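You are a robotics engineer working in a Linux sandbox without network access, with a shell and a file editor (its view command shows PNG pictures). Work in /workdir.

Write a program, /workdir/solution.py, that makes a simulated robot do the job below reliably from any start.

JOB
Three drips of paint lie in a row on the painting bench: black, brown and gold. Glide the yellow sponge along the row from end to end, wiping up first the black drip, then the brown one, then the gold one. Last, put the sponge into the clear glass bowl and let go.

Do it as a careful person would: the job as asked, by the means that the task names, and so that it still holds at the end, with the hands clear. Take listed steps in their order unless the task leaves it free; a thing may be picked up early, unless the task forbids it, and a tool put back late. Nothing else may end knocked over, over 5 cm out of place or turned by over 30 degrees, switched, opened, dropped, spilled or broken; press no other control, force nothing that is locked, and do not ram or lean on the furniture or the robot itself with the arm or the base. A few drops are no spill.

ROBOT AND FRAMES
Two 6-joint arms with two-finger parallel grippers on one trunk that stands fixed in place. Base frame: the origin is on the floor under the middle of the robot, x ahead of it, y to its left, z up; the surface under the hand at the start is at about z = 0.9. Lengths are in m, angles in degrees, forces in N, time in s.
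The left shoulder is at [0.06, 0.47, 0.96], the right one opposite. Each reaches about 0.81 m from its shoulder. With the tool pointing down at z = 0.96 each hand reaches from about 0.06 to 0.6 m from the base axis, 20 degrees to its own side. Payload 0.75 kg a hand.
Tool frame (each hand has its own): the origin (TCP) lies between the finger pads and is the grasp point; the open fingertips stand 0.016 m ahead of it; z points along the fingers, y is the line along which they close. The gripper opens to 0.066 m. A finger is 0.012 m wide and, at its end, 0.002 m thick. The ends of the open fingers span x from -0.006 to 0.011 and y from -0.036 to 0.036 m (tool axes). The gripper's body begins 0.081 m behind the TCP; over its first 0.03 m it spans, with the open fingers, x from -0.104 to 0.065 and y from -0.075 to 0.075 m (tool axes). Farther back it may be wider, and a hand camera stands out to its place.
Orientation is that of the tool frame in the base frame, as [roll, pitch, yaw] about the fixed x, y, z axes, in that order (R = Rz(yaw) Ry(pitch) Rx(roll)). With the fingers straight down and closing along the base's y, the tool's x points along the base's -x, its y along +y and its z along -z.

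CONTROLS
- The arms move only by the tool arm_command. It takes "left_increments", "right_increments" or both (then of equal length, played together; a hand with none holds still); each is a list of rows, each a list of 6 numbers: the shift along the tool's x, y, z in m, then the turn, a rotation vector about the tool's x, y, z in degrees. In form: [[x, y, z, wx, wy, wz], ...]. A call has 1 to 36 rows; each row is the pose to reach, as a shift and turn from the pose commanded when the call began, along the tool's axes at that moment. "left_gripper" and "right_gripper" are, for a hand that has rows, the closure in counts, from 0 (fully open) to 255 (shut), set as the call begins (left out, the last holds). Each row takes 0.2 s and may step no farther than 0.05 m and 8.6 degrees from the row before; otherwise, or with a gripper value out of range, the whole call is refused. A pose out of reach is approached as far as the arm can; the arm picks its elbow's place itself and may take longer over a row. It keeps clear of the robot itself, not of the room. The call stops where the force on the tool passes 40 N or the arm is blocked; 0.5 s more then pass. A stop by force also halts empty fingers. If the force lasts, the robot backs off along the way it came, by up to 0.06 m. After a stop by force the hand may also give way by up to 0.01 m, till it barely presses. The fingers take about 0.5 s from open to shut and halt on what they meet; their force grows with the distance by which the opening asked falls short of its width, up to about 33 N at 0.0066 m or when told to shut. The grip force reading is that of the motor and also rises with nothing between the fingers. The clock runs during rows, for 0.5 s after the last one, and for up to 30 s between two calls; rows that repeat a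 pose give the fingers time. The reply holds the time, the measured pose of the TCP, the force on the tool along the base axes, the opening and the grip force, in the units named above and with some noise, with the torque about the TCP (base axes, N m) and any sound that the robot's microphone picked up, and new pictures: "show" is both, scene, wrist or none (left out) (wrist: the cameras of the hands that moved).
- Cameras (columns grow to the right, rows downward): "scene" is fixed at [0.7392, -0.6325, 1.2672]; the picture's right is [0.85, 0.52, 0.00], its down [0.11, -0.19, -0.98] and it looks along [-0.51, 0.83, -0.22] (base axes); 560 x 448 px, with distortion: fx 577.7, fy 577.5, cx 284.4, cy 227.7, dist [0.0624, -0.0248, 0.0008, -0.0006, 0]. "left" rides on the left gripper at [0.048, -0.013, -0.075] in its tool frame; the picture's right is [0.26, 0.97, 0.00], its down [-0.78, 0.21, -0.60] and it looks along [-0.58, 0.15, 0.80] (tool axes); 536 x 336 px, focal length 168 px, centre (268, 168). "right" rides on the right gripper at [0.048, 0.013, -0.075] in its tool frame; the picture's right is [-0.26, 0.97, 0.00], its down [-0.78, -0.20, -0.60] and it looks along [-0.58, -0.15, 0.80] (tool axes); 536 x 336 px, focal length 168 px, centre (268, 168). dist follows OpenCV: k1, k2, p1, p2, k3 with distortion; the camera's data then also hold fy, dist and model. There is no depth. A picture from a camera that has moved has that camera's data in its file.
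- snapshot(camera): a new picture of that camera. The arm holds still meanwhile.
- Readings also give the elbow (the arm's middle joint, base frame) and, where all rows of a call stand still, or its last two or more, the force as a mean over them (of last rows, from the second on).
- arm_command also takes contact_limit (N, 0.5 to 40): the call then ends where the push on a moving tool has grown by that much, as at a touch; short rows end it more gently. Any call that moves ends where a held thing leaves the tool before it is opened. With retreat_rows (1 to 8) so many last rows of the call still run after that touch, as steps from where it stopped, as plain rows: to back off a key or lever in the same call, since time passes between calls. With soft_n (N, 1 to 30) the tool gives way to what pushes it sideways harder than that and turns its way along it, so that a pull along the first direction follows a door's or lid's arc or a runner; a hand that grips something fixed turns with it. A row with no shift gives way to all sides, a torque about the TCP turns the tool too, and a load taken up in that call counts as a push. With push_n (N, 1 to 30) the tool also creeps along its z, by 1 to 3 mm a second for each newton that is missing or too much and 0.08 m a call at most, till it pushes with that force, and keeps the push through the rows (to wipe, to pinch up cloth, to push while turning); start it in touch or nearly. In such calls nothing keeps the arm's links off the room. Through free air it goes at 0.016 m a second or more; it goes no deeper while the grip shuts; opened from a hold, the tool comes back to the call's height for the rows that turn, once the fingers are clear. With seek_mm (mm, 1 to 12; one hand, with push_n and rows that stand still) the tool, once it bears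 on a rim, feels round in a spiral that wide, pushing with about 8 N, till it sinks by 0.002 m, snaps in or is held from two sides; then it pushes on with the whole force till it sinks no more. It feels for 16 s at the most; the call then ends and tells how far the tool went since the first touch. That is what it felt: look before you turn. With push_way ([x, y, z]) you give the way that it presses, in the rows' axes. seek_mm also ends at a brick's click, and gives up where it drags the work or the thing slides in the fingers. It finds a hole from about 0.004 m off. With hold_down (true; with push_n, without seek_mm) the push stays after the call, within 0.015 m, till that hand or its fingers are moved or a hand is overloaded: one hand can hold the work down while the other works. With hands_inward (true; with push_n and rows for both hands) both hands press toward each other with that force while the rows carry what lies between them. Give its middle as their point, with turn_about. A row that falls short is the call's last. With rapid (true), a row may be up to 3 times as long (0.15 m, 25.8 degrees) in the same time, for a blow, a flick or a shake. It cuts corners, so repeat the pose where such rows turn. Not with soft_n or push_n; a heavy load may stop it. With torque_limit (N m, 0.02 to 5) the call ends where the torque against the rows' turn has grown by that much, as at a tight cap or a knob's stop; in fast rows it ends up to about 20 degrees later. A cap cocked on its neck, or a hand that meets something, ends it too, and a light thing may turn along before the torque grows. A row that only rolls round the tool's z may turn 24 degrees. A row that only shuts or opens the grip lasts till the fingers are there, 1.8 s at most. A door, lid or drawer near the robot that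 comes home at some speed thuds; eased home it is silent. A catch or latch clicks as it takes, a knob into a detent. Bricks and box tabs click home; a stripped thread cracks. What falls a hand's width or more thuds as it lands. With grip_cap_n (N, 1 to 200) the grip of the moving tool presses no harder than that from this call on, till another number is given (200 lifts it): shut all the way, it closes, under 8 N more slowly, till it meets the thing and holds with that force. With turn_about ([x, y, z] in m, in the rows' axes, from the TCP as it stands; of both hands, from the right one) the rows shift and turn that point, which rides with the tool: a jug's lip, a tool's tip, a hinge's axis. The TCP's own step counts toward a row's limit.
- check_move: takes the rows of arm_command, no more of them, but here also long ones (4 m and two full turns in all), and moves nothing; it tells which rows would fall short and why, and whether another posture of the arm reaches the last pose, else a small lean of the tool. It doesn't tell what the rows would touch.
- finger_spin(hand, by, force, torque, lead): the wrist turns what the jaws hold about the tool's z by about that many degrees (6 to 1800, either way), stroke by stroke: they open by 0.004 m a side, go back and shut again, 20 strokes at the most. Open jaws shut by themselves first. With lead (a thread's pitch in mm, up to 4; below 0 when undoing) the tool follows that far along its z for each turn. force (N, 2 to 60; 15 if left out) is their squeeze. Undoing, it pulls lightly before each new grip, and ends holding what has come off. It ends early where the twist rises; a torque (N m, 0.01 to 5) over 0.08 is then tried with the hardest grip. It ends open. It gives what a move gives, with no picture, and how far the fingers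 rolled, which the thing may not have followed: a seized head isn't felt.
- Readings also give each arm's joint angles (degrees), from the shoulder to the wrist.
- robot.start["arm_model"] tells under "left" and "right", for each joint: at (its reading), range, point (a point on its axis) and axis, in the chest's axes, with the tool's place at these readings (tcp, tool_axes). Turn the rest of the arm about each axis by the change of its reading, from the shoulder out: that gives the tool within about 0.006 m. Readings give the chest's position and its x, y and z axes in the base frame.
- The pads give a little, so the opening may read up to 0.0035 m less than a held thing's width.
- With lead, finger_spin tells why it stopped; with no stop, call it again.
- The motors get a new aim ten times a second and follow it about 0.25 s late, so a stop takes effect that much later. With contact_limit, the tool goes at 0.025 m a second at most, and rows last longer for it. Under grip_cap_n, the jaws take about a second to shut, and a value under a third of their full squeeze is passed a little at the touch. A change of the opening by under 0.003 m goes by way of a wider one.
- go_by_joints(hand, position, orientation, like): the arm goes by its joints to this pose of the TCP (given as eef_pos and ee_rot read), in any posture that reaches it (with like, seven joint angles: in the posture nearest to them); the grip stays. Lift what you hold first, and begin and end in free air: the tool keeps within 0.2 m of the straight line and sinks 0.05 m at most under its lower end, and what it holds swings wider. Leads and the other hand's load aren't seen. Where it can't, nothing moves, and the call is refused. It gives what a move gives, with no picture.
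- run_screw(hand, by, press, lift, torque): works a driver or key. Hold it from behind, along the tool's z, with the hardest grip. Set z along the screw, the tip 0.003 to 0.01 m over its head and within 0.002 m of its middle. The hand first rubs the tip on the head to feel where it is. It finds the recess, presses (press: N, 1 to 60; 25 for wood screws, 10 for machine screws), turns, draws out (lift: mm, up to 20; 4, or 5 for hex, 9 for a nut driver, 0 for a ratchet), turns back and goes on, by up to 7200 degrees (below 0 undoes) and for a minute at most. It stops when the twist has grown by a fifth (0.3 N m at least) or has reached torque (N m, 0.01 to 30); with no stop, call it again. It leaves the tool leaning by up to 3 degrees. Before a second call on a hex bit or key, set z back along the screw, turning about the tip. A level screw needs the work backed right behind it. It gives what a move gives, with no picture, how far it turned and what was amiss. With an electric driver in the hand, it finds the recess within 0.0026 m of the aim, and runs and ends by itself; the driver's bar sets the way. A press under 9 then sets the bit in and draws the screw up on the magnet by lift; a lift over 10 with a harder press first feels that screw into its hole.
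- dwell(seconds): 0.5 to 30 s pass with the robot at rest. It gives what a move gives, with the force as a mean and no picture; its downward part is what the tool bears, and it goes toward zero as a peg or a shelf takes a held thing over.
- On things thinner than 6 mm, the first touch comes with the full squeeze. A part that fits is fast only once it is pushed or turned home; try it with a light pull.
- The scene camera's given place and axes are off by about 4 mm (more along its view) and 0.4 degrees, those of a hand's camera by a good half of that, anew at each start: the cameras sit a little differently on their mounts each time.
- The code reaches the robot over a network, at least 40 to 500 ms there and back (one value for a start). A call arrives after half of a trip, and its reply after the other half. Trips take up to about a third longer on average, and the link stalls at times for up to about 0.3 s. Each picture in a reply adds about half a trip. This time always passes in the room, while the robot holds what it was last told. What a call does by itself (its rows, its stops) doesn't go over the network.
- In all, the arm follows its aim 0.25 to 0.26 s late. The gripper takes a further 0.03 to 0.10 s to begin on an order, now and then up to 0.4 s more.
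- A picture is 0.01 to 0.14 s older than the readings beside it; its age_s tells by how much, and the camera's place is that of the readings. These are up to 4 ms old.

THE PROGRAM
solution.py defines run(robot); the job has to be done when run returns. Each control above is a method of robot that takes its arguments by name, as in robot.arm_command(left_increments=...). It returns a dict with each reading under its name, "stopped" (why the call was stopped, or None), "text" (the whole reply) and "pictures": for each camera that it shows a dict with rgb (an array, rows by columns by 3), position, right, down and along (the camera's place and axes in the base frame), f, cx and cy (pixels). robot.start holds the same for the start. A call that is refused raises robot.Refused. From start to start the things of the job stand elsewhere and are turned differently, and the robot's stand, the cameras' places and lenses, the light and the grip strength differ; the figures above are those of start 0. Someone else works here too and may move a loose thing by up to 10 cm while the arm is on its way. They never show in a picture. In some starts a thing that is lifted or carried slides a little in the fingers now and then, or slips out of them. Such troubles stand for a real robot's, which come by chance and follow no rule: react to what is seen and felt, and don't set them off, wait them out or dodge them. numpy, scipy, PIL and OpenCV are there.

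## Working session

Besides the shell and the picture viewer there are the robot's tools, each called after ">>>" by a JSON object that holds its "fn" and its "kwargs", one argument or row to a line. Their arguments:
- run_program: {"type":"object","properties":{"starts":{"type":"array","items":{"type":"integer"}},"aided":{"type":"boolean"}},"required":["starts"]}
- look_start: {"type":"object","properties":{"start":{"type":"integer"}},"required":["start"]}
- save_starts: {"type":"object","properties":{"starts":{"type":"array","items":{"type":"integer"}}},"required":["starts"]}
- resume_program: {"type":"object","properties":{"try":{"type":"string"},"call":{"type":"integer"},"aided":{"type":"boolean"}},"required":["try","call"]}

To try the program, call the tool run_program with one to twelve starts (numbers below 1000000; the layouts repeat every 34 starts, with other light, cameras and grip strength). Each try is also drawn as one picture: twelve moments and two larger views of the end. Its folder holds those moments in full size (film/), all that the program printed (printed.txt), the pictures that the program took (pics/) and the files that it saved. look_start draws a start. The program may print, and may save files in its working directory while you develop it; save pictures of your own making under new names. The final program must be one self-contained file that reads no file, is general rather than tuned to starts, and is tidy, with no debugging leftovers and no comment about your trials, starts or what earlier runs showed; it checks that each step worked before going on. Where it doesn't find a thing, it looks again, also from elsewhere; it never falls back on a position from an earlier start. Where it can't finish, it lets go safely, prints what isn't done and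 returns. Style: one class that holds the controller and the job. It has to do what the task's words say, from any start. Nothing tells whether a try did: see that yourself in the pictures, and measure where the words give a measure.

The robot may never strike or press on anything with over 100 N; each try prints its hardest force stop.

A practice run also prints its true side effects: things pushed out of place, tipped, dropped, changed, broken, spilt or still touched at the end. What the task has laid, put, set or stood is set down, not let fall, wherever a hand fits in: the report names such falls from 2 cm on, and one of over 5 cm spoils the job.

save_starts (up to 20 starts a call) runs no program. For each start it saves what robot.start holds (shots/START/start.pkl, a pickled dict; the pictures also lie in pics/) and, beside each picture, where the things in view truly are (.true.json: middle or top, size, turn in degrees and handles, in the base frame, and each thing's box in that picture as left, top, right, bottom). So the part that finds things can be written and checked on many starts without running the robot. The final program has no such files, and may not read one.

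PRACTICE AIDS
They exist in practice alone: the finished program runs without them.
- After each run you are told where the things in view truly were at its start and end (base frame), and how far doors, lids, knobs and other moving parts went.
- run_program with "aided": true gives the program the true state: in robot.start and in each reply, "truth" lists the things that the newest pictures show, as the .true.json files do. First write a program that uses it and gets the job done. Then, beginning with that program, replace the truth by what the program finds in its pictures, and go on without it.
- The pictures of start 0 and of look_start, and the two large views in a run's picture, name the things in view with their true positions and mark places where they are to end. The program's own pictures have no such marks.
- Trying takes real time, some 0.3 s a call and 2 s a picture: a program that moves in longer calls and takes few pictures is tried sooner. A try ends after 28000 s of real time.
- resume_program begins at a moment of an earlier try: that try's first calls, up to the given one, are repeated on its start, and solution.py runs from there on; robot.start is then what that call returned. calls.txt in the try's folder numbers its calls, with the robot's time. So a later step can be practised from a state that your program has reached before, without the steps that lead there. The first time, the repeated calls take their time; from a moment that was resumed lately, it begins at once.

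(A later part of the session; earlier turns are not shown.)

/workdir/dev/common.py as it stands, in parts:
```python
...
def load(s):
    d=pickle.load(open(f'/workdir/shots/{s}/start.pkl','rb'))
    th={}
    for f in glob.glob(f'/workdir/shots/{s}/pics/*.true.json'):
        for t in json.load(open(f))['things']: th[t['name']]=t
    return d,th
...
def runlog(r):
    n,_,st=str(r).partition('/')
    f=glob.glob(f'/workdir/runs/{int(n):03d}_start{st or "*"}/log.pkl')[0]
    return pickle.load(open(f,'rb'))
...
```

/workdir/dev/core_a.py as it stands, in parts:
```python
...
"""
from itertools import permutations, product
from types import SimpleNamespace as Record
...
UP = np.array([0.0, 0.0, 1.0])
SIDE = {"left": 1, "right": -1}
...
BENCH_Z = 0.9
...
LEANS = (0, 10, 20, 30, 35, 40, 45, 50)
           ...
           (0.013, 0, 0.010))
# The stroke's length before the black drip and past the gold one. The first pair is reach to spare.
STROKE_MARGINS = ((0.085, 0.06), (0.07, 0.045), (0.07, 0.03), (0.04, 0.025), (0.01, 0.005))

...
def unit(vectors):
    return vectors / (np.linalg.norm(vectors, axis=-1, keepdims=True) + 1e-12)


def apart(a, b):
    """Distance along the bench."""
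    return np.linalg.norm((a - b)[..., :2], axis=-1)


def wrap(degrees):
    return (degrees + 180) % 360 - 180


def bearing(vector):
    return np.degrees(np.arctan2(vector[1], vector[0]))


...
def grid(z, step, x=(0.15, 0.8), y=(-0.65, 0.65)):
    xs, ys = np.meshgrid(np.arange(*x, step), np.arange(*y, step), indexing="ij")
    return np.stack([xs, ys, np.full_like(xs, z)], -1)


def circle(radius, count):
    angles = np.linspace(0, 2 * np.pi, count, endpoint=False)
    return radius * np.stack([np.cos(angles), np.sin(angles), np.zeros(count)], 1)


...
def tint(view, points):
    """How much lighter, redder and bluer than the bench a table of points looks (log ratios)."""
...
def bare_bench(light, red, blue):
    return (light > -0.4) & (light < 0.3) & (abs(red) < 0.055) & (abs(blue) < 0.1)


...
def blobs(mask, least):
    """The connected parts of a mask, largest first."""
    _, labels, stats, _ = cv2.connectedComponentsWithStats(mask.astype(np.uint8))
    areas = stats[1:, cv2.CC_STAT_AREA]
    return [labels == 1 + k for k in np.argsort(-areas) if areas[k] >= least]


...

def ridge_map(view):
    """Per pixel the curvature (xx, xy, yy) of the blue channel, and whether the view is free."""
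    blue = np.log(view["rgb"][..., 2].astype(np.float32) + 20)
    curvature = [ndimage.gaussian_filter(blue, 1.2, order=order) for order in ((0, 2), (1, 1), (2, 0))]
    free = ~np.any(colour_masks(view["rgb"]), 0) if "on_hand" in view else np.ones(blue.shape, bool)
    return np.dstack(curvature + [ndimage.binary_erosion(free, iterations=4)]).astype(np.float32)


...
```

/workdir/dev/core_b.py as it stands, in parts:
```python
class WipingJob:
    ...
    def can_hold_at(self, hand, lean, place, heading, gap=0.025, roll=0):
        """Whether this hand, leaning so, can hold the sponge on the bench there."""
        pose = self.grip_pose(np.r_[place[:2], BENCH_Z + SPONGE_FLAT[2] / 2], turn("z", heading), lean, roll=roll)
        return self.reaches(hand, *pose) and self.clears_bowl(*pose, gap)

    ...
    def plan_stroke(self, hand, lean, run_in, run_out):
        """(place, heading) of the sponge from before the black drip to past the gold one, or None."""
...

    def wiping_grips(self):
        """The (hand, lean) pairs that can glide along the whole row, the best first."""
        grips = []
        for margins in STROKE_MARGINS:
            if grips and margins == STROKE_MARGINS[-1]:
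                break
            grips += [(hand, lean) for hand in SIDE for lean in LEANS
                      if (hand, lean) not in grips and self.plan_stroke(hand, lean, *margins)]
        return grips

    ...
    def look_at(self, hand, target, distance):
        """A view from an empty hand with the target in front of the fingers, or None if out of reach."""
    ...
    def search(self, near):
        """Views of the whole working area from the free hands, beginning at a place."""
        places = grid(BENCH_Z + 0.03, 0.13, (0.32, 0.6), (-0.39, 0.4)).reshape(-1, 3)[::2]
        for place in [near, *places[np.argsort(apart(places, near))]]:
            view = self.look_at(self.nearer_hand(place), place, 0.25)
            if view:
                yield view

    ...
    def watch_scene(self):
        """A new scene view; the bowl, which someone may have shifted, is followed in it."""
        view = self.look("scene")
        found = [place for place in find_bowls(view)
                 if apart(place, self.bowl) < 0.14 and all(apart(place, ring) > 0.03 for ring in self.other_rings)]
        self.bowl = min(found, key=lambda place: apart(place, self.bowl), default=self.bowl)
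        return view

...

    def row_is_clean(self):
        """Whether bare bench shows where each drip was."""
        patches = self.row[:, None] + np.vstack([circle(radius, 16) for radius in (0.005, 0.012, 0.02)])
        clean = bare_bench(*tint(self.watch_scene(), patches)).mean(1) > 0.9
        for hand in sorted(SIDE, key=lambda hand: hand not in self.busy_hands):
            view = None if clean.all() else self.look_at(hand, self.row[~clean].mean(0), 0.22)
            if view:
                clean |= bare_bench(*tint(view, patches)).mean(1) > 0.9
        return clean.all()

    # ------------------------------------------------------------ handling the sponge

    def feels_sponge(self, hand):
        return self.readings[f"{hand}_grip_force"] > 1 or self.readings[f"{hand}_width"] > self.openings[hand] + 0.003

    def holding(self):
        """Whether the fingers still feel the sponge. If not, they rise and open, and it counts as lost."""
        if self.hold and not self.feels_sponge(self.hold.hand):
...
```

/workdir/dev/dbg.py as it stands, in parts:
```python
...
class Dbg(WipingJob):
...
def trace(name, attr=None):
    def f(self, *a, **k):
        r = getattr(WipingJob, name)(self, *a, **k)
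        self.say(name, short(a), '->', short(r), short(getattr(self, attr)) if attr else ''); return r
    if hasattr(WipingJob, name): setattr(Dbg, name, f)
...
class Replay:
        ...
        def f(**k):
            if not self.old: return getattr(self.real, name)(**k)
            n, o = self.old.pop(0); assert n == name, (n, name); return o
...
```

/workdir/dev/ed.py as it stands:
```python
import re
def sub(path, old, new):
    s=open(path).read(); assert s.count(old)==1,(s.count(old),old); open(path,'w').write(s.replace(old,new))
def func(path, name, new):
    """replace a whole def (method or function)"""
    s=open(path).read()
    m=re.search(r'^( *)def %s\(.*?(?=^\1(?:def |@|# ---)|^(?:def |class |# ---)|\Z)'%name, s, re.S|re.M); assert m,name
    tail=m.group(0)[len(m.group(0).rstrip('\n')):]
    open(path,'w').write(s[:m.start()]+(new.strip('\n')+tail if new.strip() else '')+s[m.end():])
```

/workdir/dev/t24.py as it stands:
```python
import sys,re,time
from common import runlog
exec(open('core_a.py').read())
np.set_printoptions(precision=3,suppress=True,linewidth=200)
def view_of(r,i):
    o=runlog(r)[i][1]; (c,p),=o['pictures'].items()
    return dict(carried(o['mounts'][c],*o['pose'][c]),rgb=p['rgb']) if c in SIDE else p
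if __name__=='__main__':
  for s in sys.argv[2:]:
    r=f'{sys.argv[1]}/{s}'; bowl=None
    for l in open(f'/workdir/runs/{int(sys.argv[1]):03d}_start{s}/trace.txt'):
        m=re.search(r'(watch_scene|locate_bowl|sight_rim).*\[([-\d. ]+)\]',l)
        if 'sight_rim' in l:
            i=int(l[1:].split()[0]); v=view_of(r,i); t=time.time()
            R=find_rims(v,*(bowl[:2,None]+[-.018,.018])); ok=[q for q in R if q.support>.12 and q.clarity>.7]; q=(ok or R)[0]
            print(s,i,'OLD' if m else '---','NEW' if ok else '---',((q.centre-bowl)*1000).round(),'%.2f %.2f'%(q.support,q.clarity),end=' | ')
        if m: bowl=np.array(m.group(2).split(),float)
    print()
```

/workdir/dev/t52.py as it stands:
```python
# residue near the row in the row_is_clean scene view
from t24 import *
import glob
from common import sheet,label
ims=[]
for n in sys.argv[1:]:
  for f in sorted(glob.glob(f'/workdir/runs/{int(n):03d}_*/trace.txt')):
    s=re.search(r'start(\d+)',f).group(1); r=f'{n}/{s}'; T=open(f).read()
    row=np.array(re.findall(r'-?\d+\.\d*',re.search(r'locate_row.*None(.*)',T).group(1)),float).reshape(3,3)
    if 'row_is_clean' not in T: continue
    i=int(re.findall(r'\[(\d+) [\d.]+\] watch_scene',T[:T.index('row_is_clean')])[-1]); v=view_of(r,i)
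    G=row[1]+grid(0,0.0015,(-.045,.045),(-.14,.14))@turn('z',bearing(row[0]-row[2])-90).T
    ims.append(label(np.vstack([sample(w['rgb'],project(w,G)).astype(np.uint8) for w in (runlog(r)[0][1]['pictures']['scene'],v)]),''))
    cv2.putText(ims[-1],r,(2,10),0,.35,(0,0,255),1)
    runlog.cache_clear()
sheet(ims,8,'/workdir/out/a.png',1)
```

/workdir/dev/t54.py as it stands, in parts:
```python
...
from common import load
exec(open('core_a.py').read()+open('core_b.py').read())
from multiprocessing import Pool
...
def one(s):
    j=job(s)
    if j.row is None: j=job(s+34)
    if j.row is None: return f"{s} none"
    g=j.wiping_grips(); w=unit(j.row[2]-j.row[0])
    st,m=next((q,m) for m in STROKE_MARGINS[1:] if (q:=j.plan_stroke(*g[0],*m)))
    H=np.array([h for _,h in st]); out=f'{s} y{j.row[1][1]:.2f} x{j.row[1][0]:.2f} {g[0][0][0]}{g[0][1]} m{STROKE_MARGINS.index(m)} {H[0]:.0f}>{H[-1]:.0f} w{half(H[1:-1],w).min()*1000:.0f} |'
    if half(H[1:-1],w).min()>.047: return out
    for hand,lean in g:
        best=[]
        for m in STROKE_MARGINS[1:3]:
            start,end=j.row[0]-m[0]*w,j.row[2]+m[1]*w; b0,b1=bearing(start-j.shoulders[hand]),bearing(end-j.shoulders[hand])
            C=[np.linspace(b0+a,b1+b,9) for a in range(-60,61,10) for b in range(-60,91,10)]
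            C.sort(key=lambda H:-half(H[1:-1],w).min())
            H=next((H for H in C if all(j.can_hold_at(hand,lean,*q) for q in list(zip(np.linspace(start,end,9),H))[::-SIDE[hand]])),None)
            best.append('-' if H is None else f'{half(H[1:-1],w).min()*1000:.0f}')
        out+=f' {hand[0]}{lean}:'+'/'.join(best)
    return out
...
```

```bash
cd /workdir/dev; python3 t53.py 40 41 42 2>&1 | tail -40; python3 t52.py 39 40 41 42 43; python3 -c "
import json,glob
print(json.load(open(glob.glob('/workdir/shots/9/pics/*scene.true.json')[0]))['things'])" | cut -c1-1500
```

```text
Traceback (most recent call last):
  File "/workdir/dev/t53.py", line 11, in <module>
    g=int(re.search(r'\[(\d+) [\d.]+\] glide',T).group(1)); pre=T[:T.index('] glide')]
          ^^^^^^^^^^^^^^^^^^^^^^^^^^^^^^^^^^^^^^^^^^^^
AttributeError: 'NoneType' object has no attribute 'group'
[{'name': 'sponge', 'centre': [0.285, 0.113, 0.916], 'corners': [[0.333, 0.137, 0.917], [0.281, 0.167, 0.903], [0.237, 0.088, 0.903], [0.289, 0.059, 0.903]], 'top_z': 0.932, 'box': [260, 312, 311, 352]}, {'name': 'glass test bowl', 'centre': [0.331, -0.284, 0.94], 'size': [0.132, 0.129, 0.08], 'yaw': 150.0, 'tilt': 0, 'foot_top_z': [0.9, 0.98], 'box': [90, 262, 153, 311]}, {'name': 'kitchen scale tare button', 'centre': [0.564, -0.275, 0.919], 'handles': [[0.564, -0.275, 0.921]], 'moves': 'slides', 'axis': [0.0, 0.0, -1.0], 'now': -0.0, 'shut_open': [0.0, 0.002], 'box': [18, 338, 30, 344]}, {'name': 'mint green paintbrush', 'centre': [0.587, 0.555, 0.904], 'size': [0.166, 0.007, 0.007], 'yaw': -12.0, 'tilt': 1, 'foot_top_z': [0.899, 0.909]}, {'name': 'teaspoon', 'centre': [0.605, -0.085, 0.907], 'size': [0.14, 0.029, 0.014], 'yaw': -6.0, 'tilt': 0, 'foot_top_z': [0.9, 0.914], 'handles': [[0.586, -0.083, 0.907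]], 'box': [54, 371, 112, 395]}, {'name': 'kitchen scale', 'centre': [0.65, -0.22, 0.909], 'size': [0.17, 0.22, 0.018], 'yaw': -90.0, 'tilt': 0, 'foot_top_z': [0.9, 0.918], 'box': [-6, 335, 81, 394]}, {'name': 'blue mould plunger', 'centre': [0.59, 0.055, 0.932], 'size': [0.068, 0.068, 0.065], 'yaw': -90.0, 'tilt': 0, 'foot_top_z': [0.9, 0.965], 'box': [116, 369, 167, 432]}]
```

View /workdir/out/a.png

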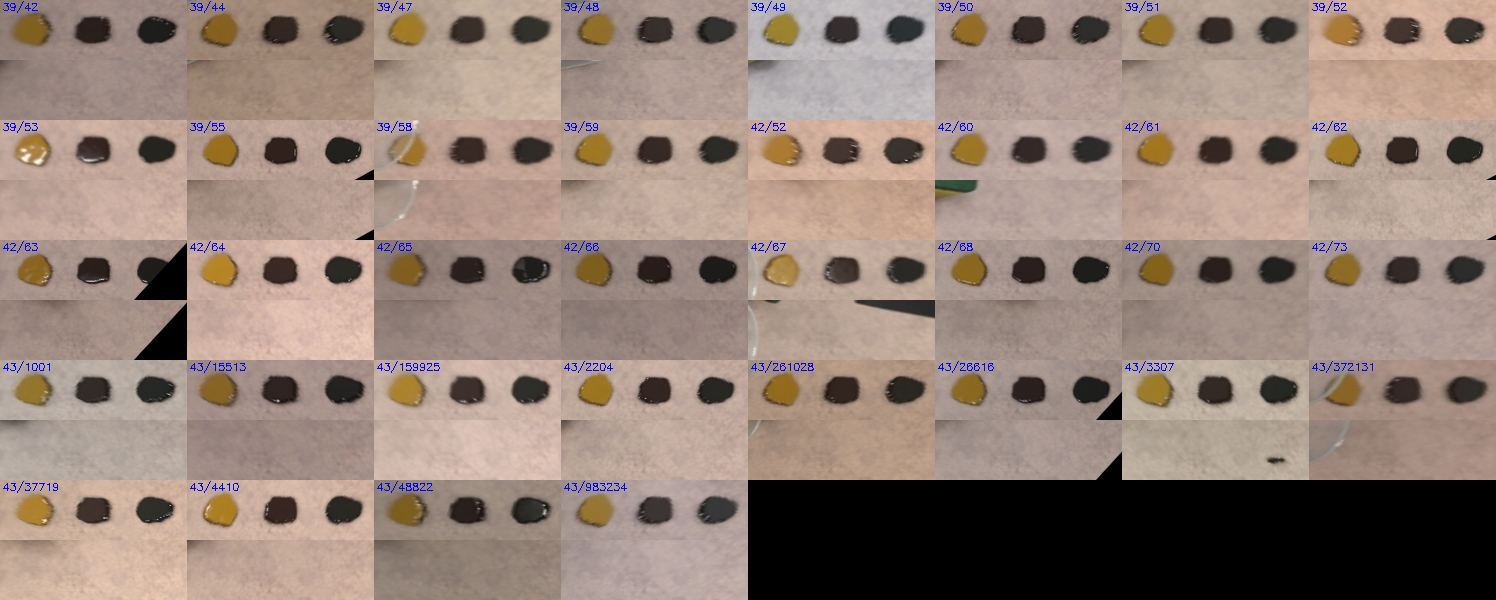

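```bash
cd /workdir/dev; python3 t53.py 39 42 2>&1 | tail -40; ./tr 43 3307 0 60 q | head -60
```

```text
39/42 l30 scene0 hand3 1/51 2/51 10/51
39/44 l50 scene5 hand3 4/47 7/47 9/47
39/47 l35 scene-3 hand-10 3/51 5/51 8/51
39/48 l50 scene9 hand-7 1/46 3/46 4/46
39/49 r50 scene8 hand4 5/51 2/53 5/52
39/50 l45 scene9 hand-3 -3/52 1/52 5/52
39/51 l35 scene7 hand3 -0/52 -0/52 4/52
39/52 r50 scene1 hand1 6/54 6/54 6/54
39/53 l50 scene-2 hand4 -4/47 -1/47 3/47
39/55 l50 scene3 hand2 -5/45 -3/45 1/45
39/58 l50 scene1 hand-1 2/45 6/45 7/45
39/59 l20 scene1 hand0 0/52 3/52 8/52
42/52 r50 scene1 hand1 6/54 6/54 6/54
42/60 r50 scene14 hand-5 -7/51 -11/52 -3/53
42/61 l30 scene-3 hand-2 -1/52 2/52 8/52
42/62 l35 scene2 hand-3 2/52 5/52 8/52
42/63 l45 scene4 hand5 4/50 7/50 11/50
42/64 l35 scene2 hand6 -3/51 1/51 5/51
42/65 l40 scene9 hand6 -3/46 2/47 7/46
42/66 l50 scene-2 hand-2 3/40 7/41 8/49
42/67 l45 scene2 hand-1 0/50 3/50 6/50
42/68 l50 scene7 hand-1 -0/39 3/39 5/39
42/70 l35 scene1 hand3 0/52 4/52 13/52
42/73 l40 scene-6 hand-0 -4/53 -2/53 8/53
0 locate_row () -> None [[0.444 0.035 0.9 ] [0.444 -0.059 0.9 ] [0.442 -0.151 0.9 ]]
0 survey () -> None [0.318 -0.297 0.979]
0 wiping_grips () -> ((right,45),(right,50),(right,35),(right,40)..) 
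5 SS 0.012 
8 SS 0.004 
15 SS 0.013 
15 astride (right) -> True 
19 pick (right,45,60.782,1) -> True 
21 miss [-0. 1. -11.]
27 touch_down ([0.445 0.105 0.9 ],80.183) -> True 
31 glide () -> True 
31 plan_handover (((right,0),(right,10),(right,20))) -> ([0.325 -0.1 0.9 ],-214.630) 
32 miss [11. -10. -24.]
38 touch_down ([0.325 -0.1 0.9 ],-214.630) -> True 
39 miss [-1. -1. -9.]
44 clear_of_sponge (right) -> False 
50 clear_of_sponge (right) -> True 
50 let_go (right,{[0.326 -0.099 0.918] [0. 0. 145.4]}) -> None 
55 row_is_clean () -> True 
59 SS 0.012 
```

```bash
cd /workdir/dev; python3 - <<'E'
from ed import *
sub('core_a.py','''# The stroke's length before the black drip and past the gold one. The first pair is reach to spare.
STROKE_MARGINS = ((0.085, 0.06), (0.07, 0.045), (0.07, 0.03), (0.04, 0.025), (0.01, 0.005))''',
'''# Strokes, the best first: the run before the black drip and past the gold one, and the least angle between
# the sponge's length and the row (set across it, the sponge sweeps a wider track). The first has reach to spare.
STROKES = ((0.085, 0.06, 30), (0.07, 0.045, 30), (0.07, 0.03, 30), (0.04, 0.025, 20), (0.04, 0.025, 0),
           (0.01, 0.005, 0))''')
func('core_b.py','plan_stroke','''    def plan_stroke(self, hand, lean, run_in, run_out, least_angle):
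        """(place, heading) of the sponge from before the black drip to past the gold one, or None."""
        way = unit(self.row[2] - self.row[0])
        start, end = self.row[0] - run_in * way, self.row[2] + run_out * way
        order = 1 if apart(end, self.shoulders[hand]) > apart(start, self.shoulders[hand]) else -1
        far_heading = bearing((end if order > 0 else start) - self.shoulders[hand])
        for near, far in product(sorted(range(-100, 101, 20), key=abs), (0, -12, 12, -24, 24)):
            headings = far_heading + far + np.linspace(near, 0, 9)[::order]
            stroke = list(zip(np.linspace(start, end, 9), headings))
            if (abs(wrap(2 * (headings - bearing(way)))).min() >= 2 * least_angle
                    and all(self.can_hold_at(hand, lean, *stop) for stop in stroke[::-order])):
                return stroke
        return None
''')
s=open('core_b.py').read().replace('STROKE_MARGINS','STROKES'); open('core_b.py','w').write(s)
E
sed -i 's/STROKE_MARGINS/STROKES/g' t54.py; grep -n "STROKES" core_b.py; time python3 t54.py
```

```text
250:        for margins in STROKES:
251:            if grips and margins == STROKES[-1]:
547:        strokes = (self.plan_stroke(hand, self.hold.lean, *margins) for margins in STROKES[1:])
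0 y0.01 x0.45 l35 m2 -56>-56 w50 |
1 y-0.00 x0.45 l45 m1 -58>-58 w50 |
2 y0.04 x0.51 l45 m2 -51>-51 w52 |
3 y0.09 x0.45 l30 m1 -53>-53 w51 |
4 y-0.00 x0.50 l50 m1 -14>-54 w52 |
5 y0.10 x0.55 l40 m1 -46>-46 w53 |
6 y-0.05 x0.45 r40 m1 44>24 w54 |
7 y-0.01 x0.50 l50 m2 -14>-54 w53 |
8 y0.10 x0.45 l30 m1 -52>-52 w52 |
9 y-0.05 x0.45 r40 m1 44>-56 w50 |
10 y-0.01 x0.50 l50 m1 -15>-55 w52 |
11 y0.09 x0.45 l45 m1 -1>-41 w50 |
12 y0.01 x0.45 l45 m1 -57>-57 w50 |
13 y0.04 x0.45 l35 m1 -56>-56 w51 |
14 y0.03 x0.46 l35 m1 -55>-55 w51 |
15 y-0.05 x0.49 r50 m1 30>10 w52 |
16 y0.05 x0.51 l45 m1 -51>-51 w52 |
17 y0.04 x0.49 l45 m1 -53>-53 w52 |
18 y-0.08 x0.45 r35 m1 43>-17 w48 |
19 y0.00 x0.50 l50 m1 -14>-54 w53 |
20 y-0.03 x0.45 r45 m1 45>5 w51 |
21 y-0.01 x0.45 l45 m1 -58>-58 w50 |
22 y0.09 x0.45 l35 m3 -64>-64 w48 |
23 y0.05 x0.50 l40 m1 -52>-52 w52 |
24 y-0.06 x0.44 r45 m1 32>-28 w49 |
25 y0.11 x0.45 l20 m1 -52>-52 w52 |
26 y-0.04 x0.50 r50 m1 53>13 w52 |
27 y0.11 x0.45 l20 m1 -52>-52 w52 |
28 y0.05 x0.50 l45 m1 -51>-51 w52 |
29 none
30 y0.05 x0.46 l40 m1 -55>-55 w51 |
31 y0.03 x0.46 l50 m2 25>-55 w49 |
32 y-0.04 x0.45 r45 m1 32>-28 w48 |
33 y-0.01 x0.44 l45 m1 -58>-58 w50 |
real	0m12.152s
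user	0m20.600s
sys	0m0.781s
```

```bash
cd /workdir/dev; python3 - <<'E'
from ed import *
sub('core_a.py','''STROKES = ((0.085, 0.06, 30), (0.07, 0.045, 30), (0.07, 0.03, 30), (0.04, 0.025, 20), (0.04, 0.025, 0),
           (0.01, 0.005, 0))''','''STROKES = ((0.085, 0.06, 26), (0.07, 0.045, 26), (0.07, 0.03, 26), (0.04, 0.025, 15), (0.01, 0.005, 0))''')
sub('core_b.py','(0, -12, 12, -24, 24)):','sorted(range(-32, 33, 8), key=abs)):')
E
time python3 t54.py | cut -d'|' -f1 | paste - - 
```

```text
0 y0.01 x0.45 l35 m2 -56>-56 w50 	1 y-0.00 x0.45 l45 m1 -58>-58 w50 
2 y0.04 x0.51 l40 m2 -59>-59 w50 	3 y0.09 x0.45 l30 m1 -53>-53 w51 
4 y-0.00 x0.50 l50 m1 -14>-54 w52 	5 y0.10 x0.55 l40 m1 -46>-46 w53 
6 y-0.05 x0.45 r40 m1 48>28 w53 	7 y-0.01 x0.50 l50 m2 -62>-62 w48 
8 y0.10 x0.45 l30 m1 -52>-52 w52 	9 y-0.05 x0.45 r40 m1 40>-60 w48 
10 y-0.01 x0.50 l50 m1 -15>-55 w52 	11 y0.09 x0.45 l35 m1 -53>-53 w52 
12 y0.01 x0.45 l45 m1 -57>-57 w50 	13 y0.04 x0.45 l35 m1 -56>-56 w51 
14 y0.03 x0.46 l35 m1 -55>-55 w51 	15 y-0.05 x0.49 r50 m1 38>18 w54 
16 y0.05 x0.51 l45 m1 -51>-51 w52 	17 y0.04 x0.49 l45 m1 -53>-53 w52 
18 y-0.08 x0.45 r35 m1 39>-21 w48 	19 y0.00 x0.50 l50 m1 -62>-62 w49 
20 y-0.03 x0.45 r45 m1 41>1 w50 	21 y-0.01 x0.45 l45 m1 -58>-58 w50 
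22 y0.09 x0.45 l45 m2 -60>-60 w49 	23 y0.05 x0.50 l40 m1 -52>-52 w52 
24 y-0.06 x0.44 r40 m1 48>-32 w48 	25 y0.11 x0.45 l20 m1 -52>-52 w52 
26 y-0.04 x0.50 r50 m1 37>17 w54 	27 y0.11 x0.45 l20 m1 -52>-52 w52 
28 y0.05 x0.50 l45 m1 -51>-51 w52 	29 none
30 y0.05 x0.46 l35 m1 -55>-55 w51 	31 y0.03 x0.46 l35 m2 -63>-63 w48 
32 y-0.04 x0.45 r45 m1 40>-20 w49 	33 y-0.01 x0.44 l45 m1 -58>-58 w50 
real	0m14.224s
user	0m24.647s
sys	0m0.826s
```

```bash
cd /workdir/dev; python3 - <<'E'
from ed import *
sub('core_a.py','''STROKES = ((0.085, 0.06, 26), (0.07, 0.045, 26), (0.07, 0.03, 26), (0.04, 0.025, 15), (0.01, 0.005, 0))''',
'''STROKES = ((0.085, 0.06, 26), (0.07, 0.045, 26), (0.07, 0.03, 26), (0.04, 0.025, 26))
CRAMPED_STROKES = ((0.04, 0.025, 0), (0.01, 0.005, 0))''')
func('core_b.py','wiping_grips','''    def wiping_grips(self):
        """The (hand, lean) pairs that can glide along the whole row, the best first."""
        grips = []
        for kind in STROKES + CRAMPED_STROKES:
            if kind in STROKES or not grips:
                grips += [grip for grip in product(SIDE, LEANS) if grip not in grips and self.plan_stroke(*grip, *kind)]
        return grips
''')
sub('core_b.py','''        strokes = (self.plan_stroke(hand, self.hold.lean, *margins) for margins in STROKES[1:])''',
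'''        strokes = (self.plan_stroke(hand, self.hold.lean, *kind) for kind in STROKES[1:] + CRAMPED_STROKES)''')
sub('core_a.py','''def ridge_map(view):''','''def find_specks(view, row):
    """What is left of the drips: the offsets, from the nearest drip's middle, of dark or golden specks."""
    places = grid(BENCH_Z, 0.002)
    light, red, blue = tint(view, places)
    painted, off_row = (light < -0.45) | (blue < -0.25), apart(places[..., None, :], row).min(-1) > 0.042
    specks = [places[blob].mean(0) for blob in blobs(~bare_bench(light, red, blue), 4)
              if painted[blob].sum() >= 4 and not off_row[blob].any()]
    return [speck - row[apart(row, speck).argmin()] for speck in specks]


def ridge_map(view):''')
E
cat > t56.py <<'E'
# specks in all views after the glide
from t24 import *
import glob
from multiprocessing import Pool
def one(f):
    n=int(f.split('/')[3][:3]); s=re.search(r'start(\d+)',f).group(1); r=f'{n}/{s}'; T=open(f).read()
    if 'row_is_clean' not in T: return ''
    row=np.array(re.findall(r'-?\d+\.\d*',re.search(r'locate_row.*None(.*)',T).group(1)),float).reshape(3,3)
    g=int(re.search(r'\[(\d+) [\d.]+\] glide',T).group(1)); out=''; k=0
    for i,(c,o) in enumerate(runlog(r)):
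        if i>g and c=='snapshot':
            v=view_of(r,i)
            if v['position'][2]<1.1: continue
            k+=1; q=find_specks(v,row)
            if q: out+=f'\n{r} {i} {list(o["pictures"])} {np.round(np.array(q)[:,:2]*1000).tolist()}\n'
    runlog.cache_clear(); return out+f'{k} '
if __name__=='__main__':
  F=[f for n in sys.argv[1:] for f in sorted(glob.glob(f'/workdir/runs/{int(n):03d}_*/trace.txt'))]
  with Pool(2) as p: print(''.join(p.map(one,F)))
E
time python3 t56.py 36 37 38 39 42 43
```

```text
5 9 4 4 6 5 4 5 5 6 4 6 4 5 5 6 6 4 4 6 4 5 5 5 6 5 4 5 6 5 4 6 4 
43/3307 55 ['scene'] [[16.0, -5.0]]

43/3307 74 ['scene'] [[16.0, -4.0]]
4 8 5 6 4 4 
real	0m9.881s
user	0m16.118s
sys	0m2.636s
```

```bash
cd /workdir/dev; python3 - <<'E'
from ed import *
func('core_b.py','row_is_clean','''    def row_is_clean(self):
        """Whether bare bench shows where each drip was. Specks left over draw the next stroke to their side."""
        patches = self.row[:, None] + np.vstack([circle(radius, 16) for radius in (0.005, 0.012, 0.02)])
        across = np.cross(UP, unit(self.row[2] - self.row[0]))
        clean = np.zeros(3, bool)
        hands = sorted(SIDE, key=lambda hand: hand not in self.busy_hands)
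        closer_views = (self.look_at(hand, self.row[~clean].mean(0), 0.22) for hand in hands)
        for view in filter(None, chain([self.watch_scene()], closer_views)):
            specks = find_specks(view, self.row)
            if specks:
                self.row = self.row + 0.6 * (np.mean(specks, 0) @ across) * across
                return False
            clean |= bare_bench(*tint(view, patches)).mean(1) > 0.9
            if clean.all():
                return True
        return False
''')
sub('core_a.py','from itertools import permutations, product','from itertools import chain, permutations, product')
E
cat core_a.py core_b.py dbg.py > ../solution.py; python3 -m pyflakes ../solution.py; cat t41.py
```

```text
# one-line digest per start
import sys,re,glob,numpy as np
for n in sys.argv[1:]:
  for f in sorted(glob.glob(f'/workdir/runs/{int(n):03d}_*/trace.txt')):
    out=[]; P=[]; held=False; top=0
    for l in open(f):
        m=re.search(r'\. (.) \d+ (P?) ?\[([-\d., ]+)\]',l)
        if m:
            z=float(m.group(3).split(',')[2]); top=max(top,z)
            if m.group(2): P.append(z)
            last=z
        elif '] pick' in l: a=l.split('(')[1].split(','); out.append(f" {a[0][0]}{a[1]}{'' if 'True' in l else 'X'}"); z0=last; top=0
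        elif 'astride' in l and 'False' in l: out.append('a')
        elif 'touch_down' in l: out.append('^' if top>1.02 else '_'); top=0
        elif '] glide' in l: out.append(f"G{(min(P or [z0])-z0)*1000:.0f}{'' if 'True' in l else 'X'}"); P=[]; top=0
        elif 'free_fingertips' in l: out.append(str(l.count('True')))
        elif 'clear_of_sponge' in l: out.append('+' if 'True' in l else '0')
        elif 'left the tool' in l: out.append('~')
        elif 'passed its limit' in l: out.append('!')
        elif '!!' in l: out.append('?')
        elif 'lower_into' in l: out.append('B' if 'True' in l else 'BX')
        elif 'row_is_clean' in l: out.append('C' if 'True' in l else 'CX')
        elif 'sponge_in_bowl' in l: out.append('I' if 'True' in l else 'IX')
        elif 'look_at' in l: out.append('o')
        elif 'locate_sponge' in l: out.append('S')
    print(re.search(r'start(\d+)',f).group(1)+':'+''.join(out))
python3.13: No module named pyflakes
```

>>> {"fn": "run_program", "kwargs": {
  "starts": [3307,9,43,0,4,10,22,31,24,2,7,32],
  "aided": true
}}

```text
start 3307: the program ran to its end; ended at 109 s after 93 calls; force stops 0; side effects: none; picture: runs/044_start3307/film.png
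truly, at the start (base frame, m): sponge middle [0.285, 0.113, 0.916]; glass test bowl middle [0.331, -0.284, 0.94], turned 150.0 degrees; kitchen scale tare button middle [0.564, -0.275, 0.919], slid to -0.0 (shut 0.0, open 0.002); mint green paintbrush middle [0.587, 0.555, 0.904], turned -12.0 degrees; teaspoon middle [0.605, -0.085, 0.907], turned -6.0 degrees; kitchen scale middle [0.65, -0.22, 0.909], turned -90.0 degrees; blue mould plunger middle [0.59, 0.055, 0.932], turned -90.0 degrees
truly, at the end (base frame, m): sponge middle [0.331, -0.284, 0.941]; glass test bowl middle [0.331, -0.284, 0.94], turned 150.0 degrees; mint green paintbrush middle [0.587, 0.555, 0.904], turned -12.0 degrees; kitchen scale tare button middle [0.564, -0.275, 0.919], slid to -0.0 (shut 0.0, open 0.002); shower steamer middle [0.63, -0.575, 0.921], turned -90.0 degrees; pink weighing bowl middle [0.65, -0.405, 0.926], turned -90.0 degrees
truly, parts that move: kitchen scale tare button slides from 0 (shut) to 2 (open) mm: -0 at the start, -0 to -0 on the way, -0 at the end; dial turns from 0 (shut) to 355 (open) degrees: 0 at the start, 0 to 0 on the way, 0 at the end

start 9: the program ran to its end; ended at 103 s after 92 calls; force stops 0; side effects: none; picture: runs/044_start9/film.png
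truly, at the start (base frame, m): sponge middle [0.285, 0.113, 0.916]; glass test bowl middle [0.331, -0.284, 0.94], turned 150.0 degrees; kitchen scale tare button middle [0.564, -0.275, 0.919], slid to -0.0 (shut 0.0, open 0.002); mint green paintbrush middle [0.587, 0.555, 0.904], turned -12.0 degrees; teaspoon middle [0.605, -0.085, 0.907], turned -6.0 degrees; kitchen scale middle [0.65, -0.22, 0.909], turned -90.0 degrees; blue mould plunger middle [0.59, 0.055, 0.932], turned -90.0 degrees
truly, at the end (base frame, m): sponge middle [0.331, -0.284, 0.941]; glass test bowl middle [0.331, -0.284, 0.94], turned 150.0 degrees; mint green paintbrush middle [0.587, 0.555, 0.904], turned -12.0 degrees; kitchen scale tare button middle [0.564, -0.275, 0.919], slid to -0.0 (shut 0.0, open 0.002); shower steamer middle [0.63, -0.575, 0.921], turned -90.0 degrees; pink weighing bowl middle [0.65, -0.405, 0.926], turned -90.0 degrees; shower steamer middle [0.63, -0.65, 0.921], turned -90.0 degrees
truly, parts that move: kitchen scale tare button slides from 0 (shut) to 2 (open) mm: -0 at the start, -0 to -0 on the way, -0 at the end

start 43: the program ran to its end; ended at 108 s after 95 calls; force stops 0; side effects: none; picture: runs/044_start43/film.png
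truly, at the start (base frame, m): sponge middle [0.285, 0.113, 0.916]; glass test bowl middle [0.331, -0.284, 0.94], turned 150.0 degrees; mint green paintbrush middle [0.587, 0.555, 0.904], turned -12.0 degrees; kitchen scale tare button middle [0.564, -0.275, 0.919], slid to -0.0 (shut 0.0, open 0.002)
truly, at the end (base frame, m): sponge middle [0.332, -0.283, 0.938]; glass test bowl middle [0.331, -0.284, 0.94], turned 150.0 degrees; mint green paintbrush middle [0.587, 0.555, 0.904], turned -12.0 degrees; kitchen scale tare button middle [0.564, -0.275, 0.919], slid to -0.0 (shut 0.0, open 0.002); shower steamer middle [0.63, -0.575, 0.921], turned -90.0 degrees; pink weighing bowl middle [0.65, -0.405, 0.926], turned -90.0 degrees; shower steamer middle [0.63, -0.65, 0.921], turned -90.0 degrees
truly, parts that move: kitchen scale tare button slides from 0 (shut) to 2 (open) mm: -0 at the start, -0 to -0 on the way, -0 at the end

start 0: the program ran to its end; ended at 121 s after 101 calls; force stops 0; side effects: none; picture: runs/044_start0/film.png
truly, at the start (base frame, m): sponge middle [0.462, 0.218, 0.916]; glass test bowl middle [0.307, -0.183, 0.94], turned 100.0 degrees; blue mould plunger middle [0.59, 0.105, 0.932], turned -90.0 degrees; blue mould sleeve middle [0.65, 0.21, 0.937], turned -90.0 degrees; teaspoon middle [0.605, -0.035, 0.907], turned -6.0 degrees
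truly, at the end (base frame, m): sponge middle [0.307, -0.187, 0.94]; glass test bowl middle [0.307, -0.183, 0.94], turned 100.0 degrees; mint green paintbrush middle [0.587, 0.605, 0.904], turned -12.0 degrees; shower steamer middle [0.63, -0.525, 0.921], turned -90.0 degrees; shower steamer middle [0.63, -0.6, 0.921], turned -90.0 degrees; kitchen scale tare button middle [0.564, -0.225, 0.919], slid to -0.0 (shut 0.0, open 0.002); pink weighing bowl middle [0.65, -0.355, 0.926], turned -90.0 degrees
truly, parts that move: dial turns from 0 (shut) to 355 (open) degrees: 0 at the start, 0 to 0 on the way, 0 at the end; kitchen scale tare button slides from 0 (shut) to 2 (open) mm: -0 at the start, -0 to -0 on the way, -0 at the end

start 4: the program ran to its end; ended at 117 s after 94 calls; force stops 0; side effects: none; picture: runs/044_start4/film.png
truly, at the start (base frame, m): sponge middle [0.395, 0.254, 0.916]; glass test bowl middle [0.462, -0.312, 0.94], turned 117.0 degrees; kitchen scale tare button middle [0.614, -0.225, 0.919], slid to -0.0 (shut 0.0, open 0.002); blue mould plunger middle [0.64, 0.105, 0.932], turned -90.0 degrees
truly, at the end (base frame, m): sponge middle [0.462, -0.312, 0.941]; glass test bowl middle [0.462, -0.312, 0.94], turned 117.0 degrees
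truly, parts that move: kitchen scale tare button slides from 0 (shut) to 2 (open) mm: -0 at the start, -0 to -0 on the way, -0 at the end; dial turns from 0 (shut) to 355 (open) degrees: 0 at the start, 0 to 0 on the way, 0 at the end

start 10: the program ran to its end; ended at 218 s after 170 calls; force stops 1, the hardest at 40 N; side effects: none; picture: runs/044_start10/film.png
truly, at the start (base frame, m): sponge middle [0.375, 0.096, 0.916]; glass test bowl middle [0.487, -0.303, 0.94], turned -101.0 degrees; kitchen scale tare button middle [0.614, -0.225, 0.919], slid to -0.0 (shut 0.0, open 0.002); mint green paintbrush middle [0.637, 0.605, 0.904], turned -12.0 degrees
truly, at the end (base frame, m): sponge middle [0.487, -0.303, 0.941]; glass test bowl middle [0.487, -0.303, 0.94], turned -101.0 degrees
truly, parts that move: kitchen scale tare button slides from 0 (shut) to 2 (open) mm: -0 at the start, -0 to -0 on the way, -0 at the end; dial turns from 0 (shut) to 355 (open) degrees: 0 at the start, 0 to 0 on the way, 0 at the end

start 22: the program ran to its end; ended at 99 s after 91 calls; force stops 0; side effects: none; picture: runs/044_start22/film.png
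truly, at the start (base frame, m): sponge middle [0.329, 0.201, 0.916]; glass test bowl middle [0.353, -0.124, 0.94], turned -84.0 degrees; blue mould plunger middle [0.59, 0.205, 0.932], turned -90.0 degrees; shower steamer middle [0.63, -0.5, 0.921], turned -90.0 degrees; shower steamer middle [0.63, -0.425, 0.921], turned -90.0 degrees; teaspoon middle [0.605, 0.065, 0.907], turned -6.0 degrees; blue mould sleeve middle [0.65, 0.31, 0.937], turned -90.0 degrees
truly, at the end (base frame, m): sponge middle [0.353, -0.124, 0.941]; glass test bowl middle [0.353, -0.124, 0.94], turned -84.0 degrees; shower steamer middle [0.63, -0.5, 0.921], turned -90.0 degrees; shower steamer middle [0.63, -0.425, 0.921], turned -90.0 degrees
truly, parts that move: kitchen scale tare button slides from 0 (shut) to 2 (open) mm: -0 at the start, -0 to -0 on the way, -0 at the end; dial turns from 0 (shut) to 355 (open) degrees: 0 at the start, 0 to 0 on the way, 0 at the end

start 31: the program ran to its end; ended at 96 s after 92 calls; force stops 0; side effects: none; picture: runs/044_start31/film.png
truly, at the start (base frame, m): sponge middle [0.353, 0.324, 0.916]; glass test bowl middle [0.326, -0.168, 0.94], turned 169.0 degrees; shower steamer middle [0.63, -0.475, 0.921], turned -90.0 degrees; blue mould plunger middle [0.59, 0.155, 0.932], turned -90.0 degrees; shower steamer middle [0.63, -0.55, 0.921], turned -90.0 degrees
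truly, at the end (base frame, m): sponge middle [0.325, -0.169, 0.94]; glass test bowl middle [0.326, -0.168, 0.94], turned 169.0 degrees; shower steamer middle [0.63, -0.475, 0.921], turned -90.0 degrees; shower steamer middle [0.63, -0.55, 0.921], turned -90.0 degrees; mint green paintbrush middle [0.587, 0.655, 0.904], turned -12.0 degrees
truly, parts that move: turntable plate turns from 0 (shut) to 360 (open) degrees: 0 at the start, 0 to 0 on the way, 0 at the end; kitchen scale tare button slides from 0 (shut) to 2 (open) mm: -0 at the start, -0 to -0 on the way, -0 at the end; dial turns from 0 (shut) to 355 (open) degrees: 0 at the start, 0 to 0 on the way, 0 at the end

start 24: the program ran to its end; ended at 151 s after 134 calls; force stops 0; side effects: none; picture: runs/044_start24/film.png
truly, at the start (base frame, m): sponge middle [0.381, 0.256, 0.916]; glass test bowl middle [0.422, -0.335, 0.94], turned -152.0 degrees; mint green paintbrush middle [0.587, 0.555, 0.904], turned -12.0 degrees; blue mould plunger middle [0.59, 0.055, 0.932], turned -90.0 degrees; teaspoon middle [0.605, -0.085, 0.907], turned -6.0 degrees
truly, at the end (base frame, m): sponge middle [0.421, -0.337, 0.941]; glass test bowl middle [0.421, -0.336, 0.94], turned -150.0 degrees; shower steamer middle [0.63, -0.575, 0.921], turned -90.0 degrees; pink weighing bowl middle [0.65, -0.405, 0.926], turned -90.0 degrees; shower steamer middle [0.63, -0.65, 0.921], turned -90.0 degrees
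truly, parts that move: turntable plate turns from 0 (shut) to 360 (open) degrees: 0 at the start, 0 to 0 on the way, 0 at the end; dial turns from 0 (shut) to 355 (open) degrees: 0 at the start, 0 to 0 on the way, 0 at the end; kitchen scale tare button slides from 0 (shut) to 2 (open) mm: -0 at the start, -0 to -0 on the way, -0 at the end

start 2: the program ran to its end; ended at 97 s after 89 calls; force stops 0; side effects: none; picture: runs/044_start2/film.png
truly, at the start (base frame, m): sponge middle [0.49, 0.38, 0.916]; glass test bowl middle [0.43, -0.193, 0.94], turned 24.0 degrees; blue mould plunger middle [0.64, 0.155, 0.932], turned -90.0 degrees; shower steamer middle [0.68, -0.475, 0.921], turned -90.0 degrees
truly, at the end (base frame, m): sponge middle [0.43, -0.192, 0.941]; glass test bowl middle [0.43, -0.193, 0.94], turned 24.0 degrees
truly, parts that move: turntable plate turns from 0 (shut) to 360 (open) degrees: 0 at the start, 0 to 0 on the way, 0 at the end; kitchen scale tare button slides from 0 (shut) to 2 (open) mm: -0 at the start, -0 to -0 on the way, -0 at the end; dial turns from 0 (shut) to 355 (open) degrees: 0 at the start, 0 to 0 on the way, 0 at the end

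start 7: the program ran to its end; ended at 231 s after 186 calls; force stops 0; side effects: none; picture: runs/044_start7/film.png
truly, at the start (base frame, m): sponge middle [0.526, 0.282, 0.916]; glass test bowl middle [0.479, -0.341, 0.94], turned 160.0 degrees; kitchen scale tare button middle [0.614, -0.225, 0.919], slid to -0.0 (shut 0.0, open 0.002)
truly, at the end (base frame, m): sponge middle [0.479, -0.341, 0.942]; glass test bowl middle [0.479, -0.341, 0.94], turned 160.0 degrees; mint green paintbrush middle [0.637, 0.605, 0.904], turned -12.0 degrees
truly, parts that move: kitchen scale tare button slides from 0 (shut) to 2 (open) mm: -0 at the start, -0 to -0 on the way, -0 at the end; turntable plate turns from 0 (shut) to 360 (open) degrees: 0 at the start, 0 to 0 on the way, 0 at the end; dial turns from 0 (shut) to 355 (open) degrees: 0 at the start, 0 to 0 on the way, 0 at the end

start 32: the program ran to its end; ended at 107 s after 95 calls; force stops 0; side effects: none; picture: runs/044_start32/film.png
truly, at the start (base frame, m): sponge middle [0.394, 0.269, 0.916]; glass test bowl middle [0.383, -0.32, 0.94], turned 20.0 degrees; kitchen scale tare button middle [0.564, -0.275, 0.919], slid to -0.0 (shut 0.0, open 0.002); mint green paintbrush middle [0.587, 0.555, 0.904], turned -12.0 degrees; teaspoon middle [0.605, -0.085, 0.907], turned -6.0 degrees; kitchen scale middle [0.65, -0.22, 0.909], turned -90.0 degrees; blue mould plunger middle [0.59, 0.055, 0.932], turned -90.0 degrees
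truly, at the end (base frame, m): sponge middle [0.384, -0.32, 0.939]; glass test bowl middle [0.383, -0.32, 0.94], turned 20.0 degrees; kitchen scale tare button middle [0.564, -0.275, 0.919], slid to -0.0 (shut 0.0, open 0.002); shower steamer middle [0.63, -0.575, 0.921], turned -90.0 degrees; pink weighing bowl middle [0.65, -0.405, 0.926], turned -90.0 degrees
truly, parts that move: kitchen scale tare button slides from 0 (shut) to 2 (open) mm: -0 at the start, -0 to -0 on the way, -0 at the end; turntable plate turns from 0 (shut) to 360 (open) degrees: 0 at the start, 0 to 0 on the way, 0 at the end; dial turns from 0 (shut) to 355 (open) degrees: 0 at the start, 0 to 0 on the way, 0 at the end
```

```bash
cd /workdir/dev; python3 t41.py 44; python3 t53.py 44; python3 t52.py 44; cat tr
```

```text
0: l35_G-8^+C r0B0+oI
10: l50_G-4!_000000000000+C r0B+oI
2: l40_G1^+C r0B+oI
22: l40_G3^+C r20B+oI
24: l0_+ r35_G-14_+C r0B+oI
31: l30_G-6^+C r0B+oI
32: l50_G-8^+C r0B+oI
3307: r45_G-5_+C r0B+oI
4: l45^G-6_+C r0B+oI
43: r45_G-6_+C r0B+oI
7: l50_G-10_000000000000+C r0B+oI
9: r40_G-7^+C r0B+oI
44/0 l35 scene-0 hand-1 1/47 3/48 11/48
44/10 l50 scene-3 hand2 1/52 4/53 7/52
44/2 l40 scene9 hand6 0/52 3/52 14/52
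44/22 l40 scene2 hand7 -3/49 -0/50 6/49
44/24 r35 scene-5 hand4 5/54 1/54 7/49
44/31 l30 scene3 hand-2 -1/48 2/48 12/48
44/32 l50 scene3 hand-2 -1/53 1/54 3/50
44/3307 r45 scene-7 hand-5 -12/54 -14/54 -11/54
44/4 l45 scene4 hand1 1/51 1/51 3/51
44/43 r45 scene-3 hand-5 -11/54 -13/54 -7/54
44/7 l50 scene-2 hand-5 -8/48 -6/48 -6/48
44/9 r40 scene3 hand-3 -10/53 -10/54 -9/52
#!/bin/bash
# tr RUN START FROM TO [nomoves]
f=$(printf "/workdir/runs/%03d_start%s/trace.txt" $1 $2)
grep -v 'stops so far' $f | awk -F'[][ ]' -v a=${3:-0} -v b=${4:-9999} '$2>=a && $2<=b' | { if [ -n "$5" ]; then grep -v '   \. ' | grep -v 'sight_sponge.*{' | grep -v watch_scene; else cat; fi; } | sed 's/, /,/g; s/  */ /g; s/\[ /[/g; s/centre=//; s/axes=//; s/error=//; s/sight_sponge ([^)]*) ->/SS/; s/^\[\([0-9]*\) [0-9.]*\]/\1/' | cut -c1-150
```

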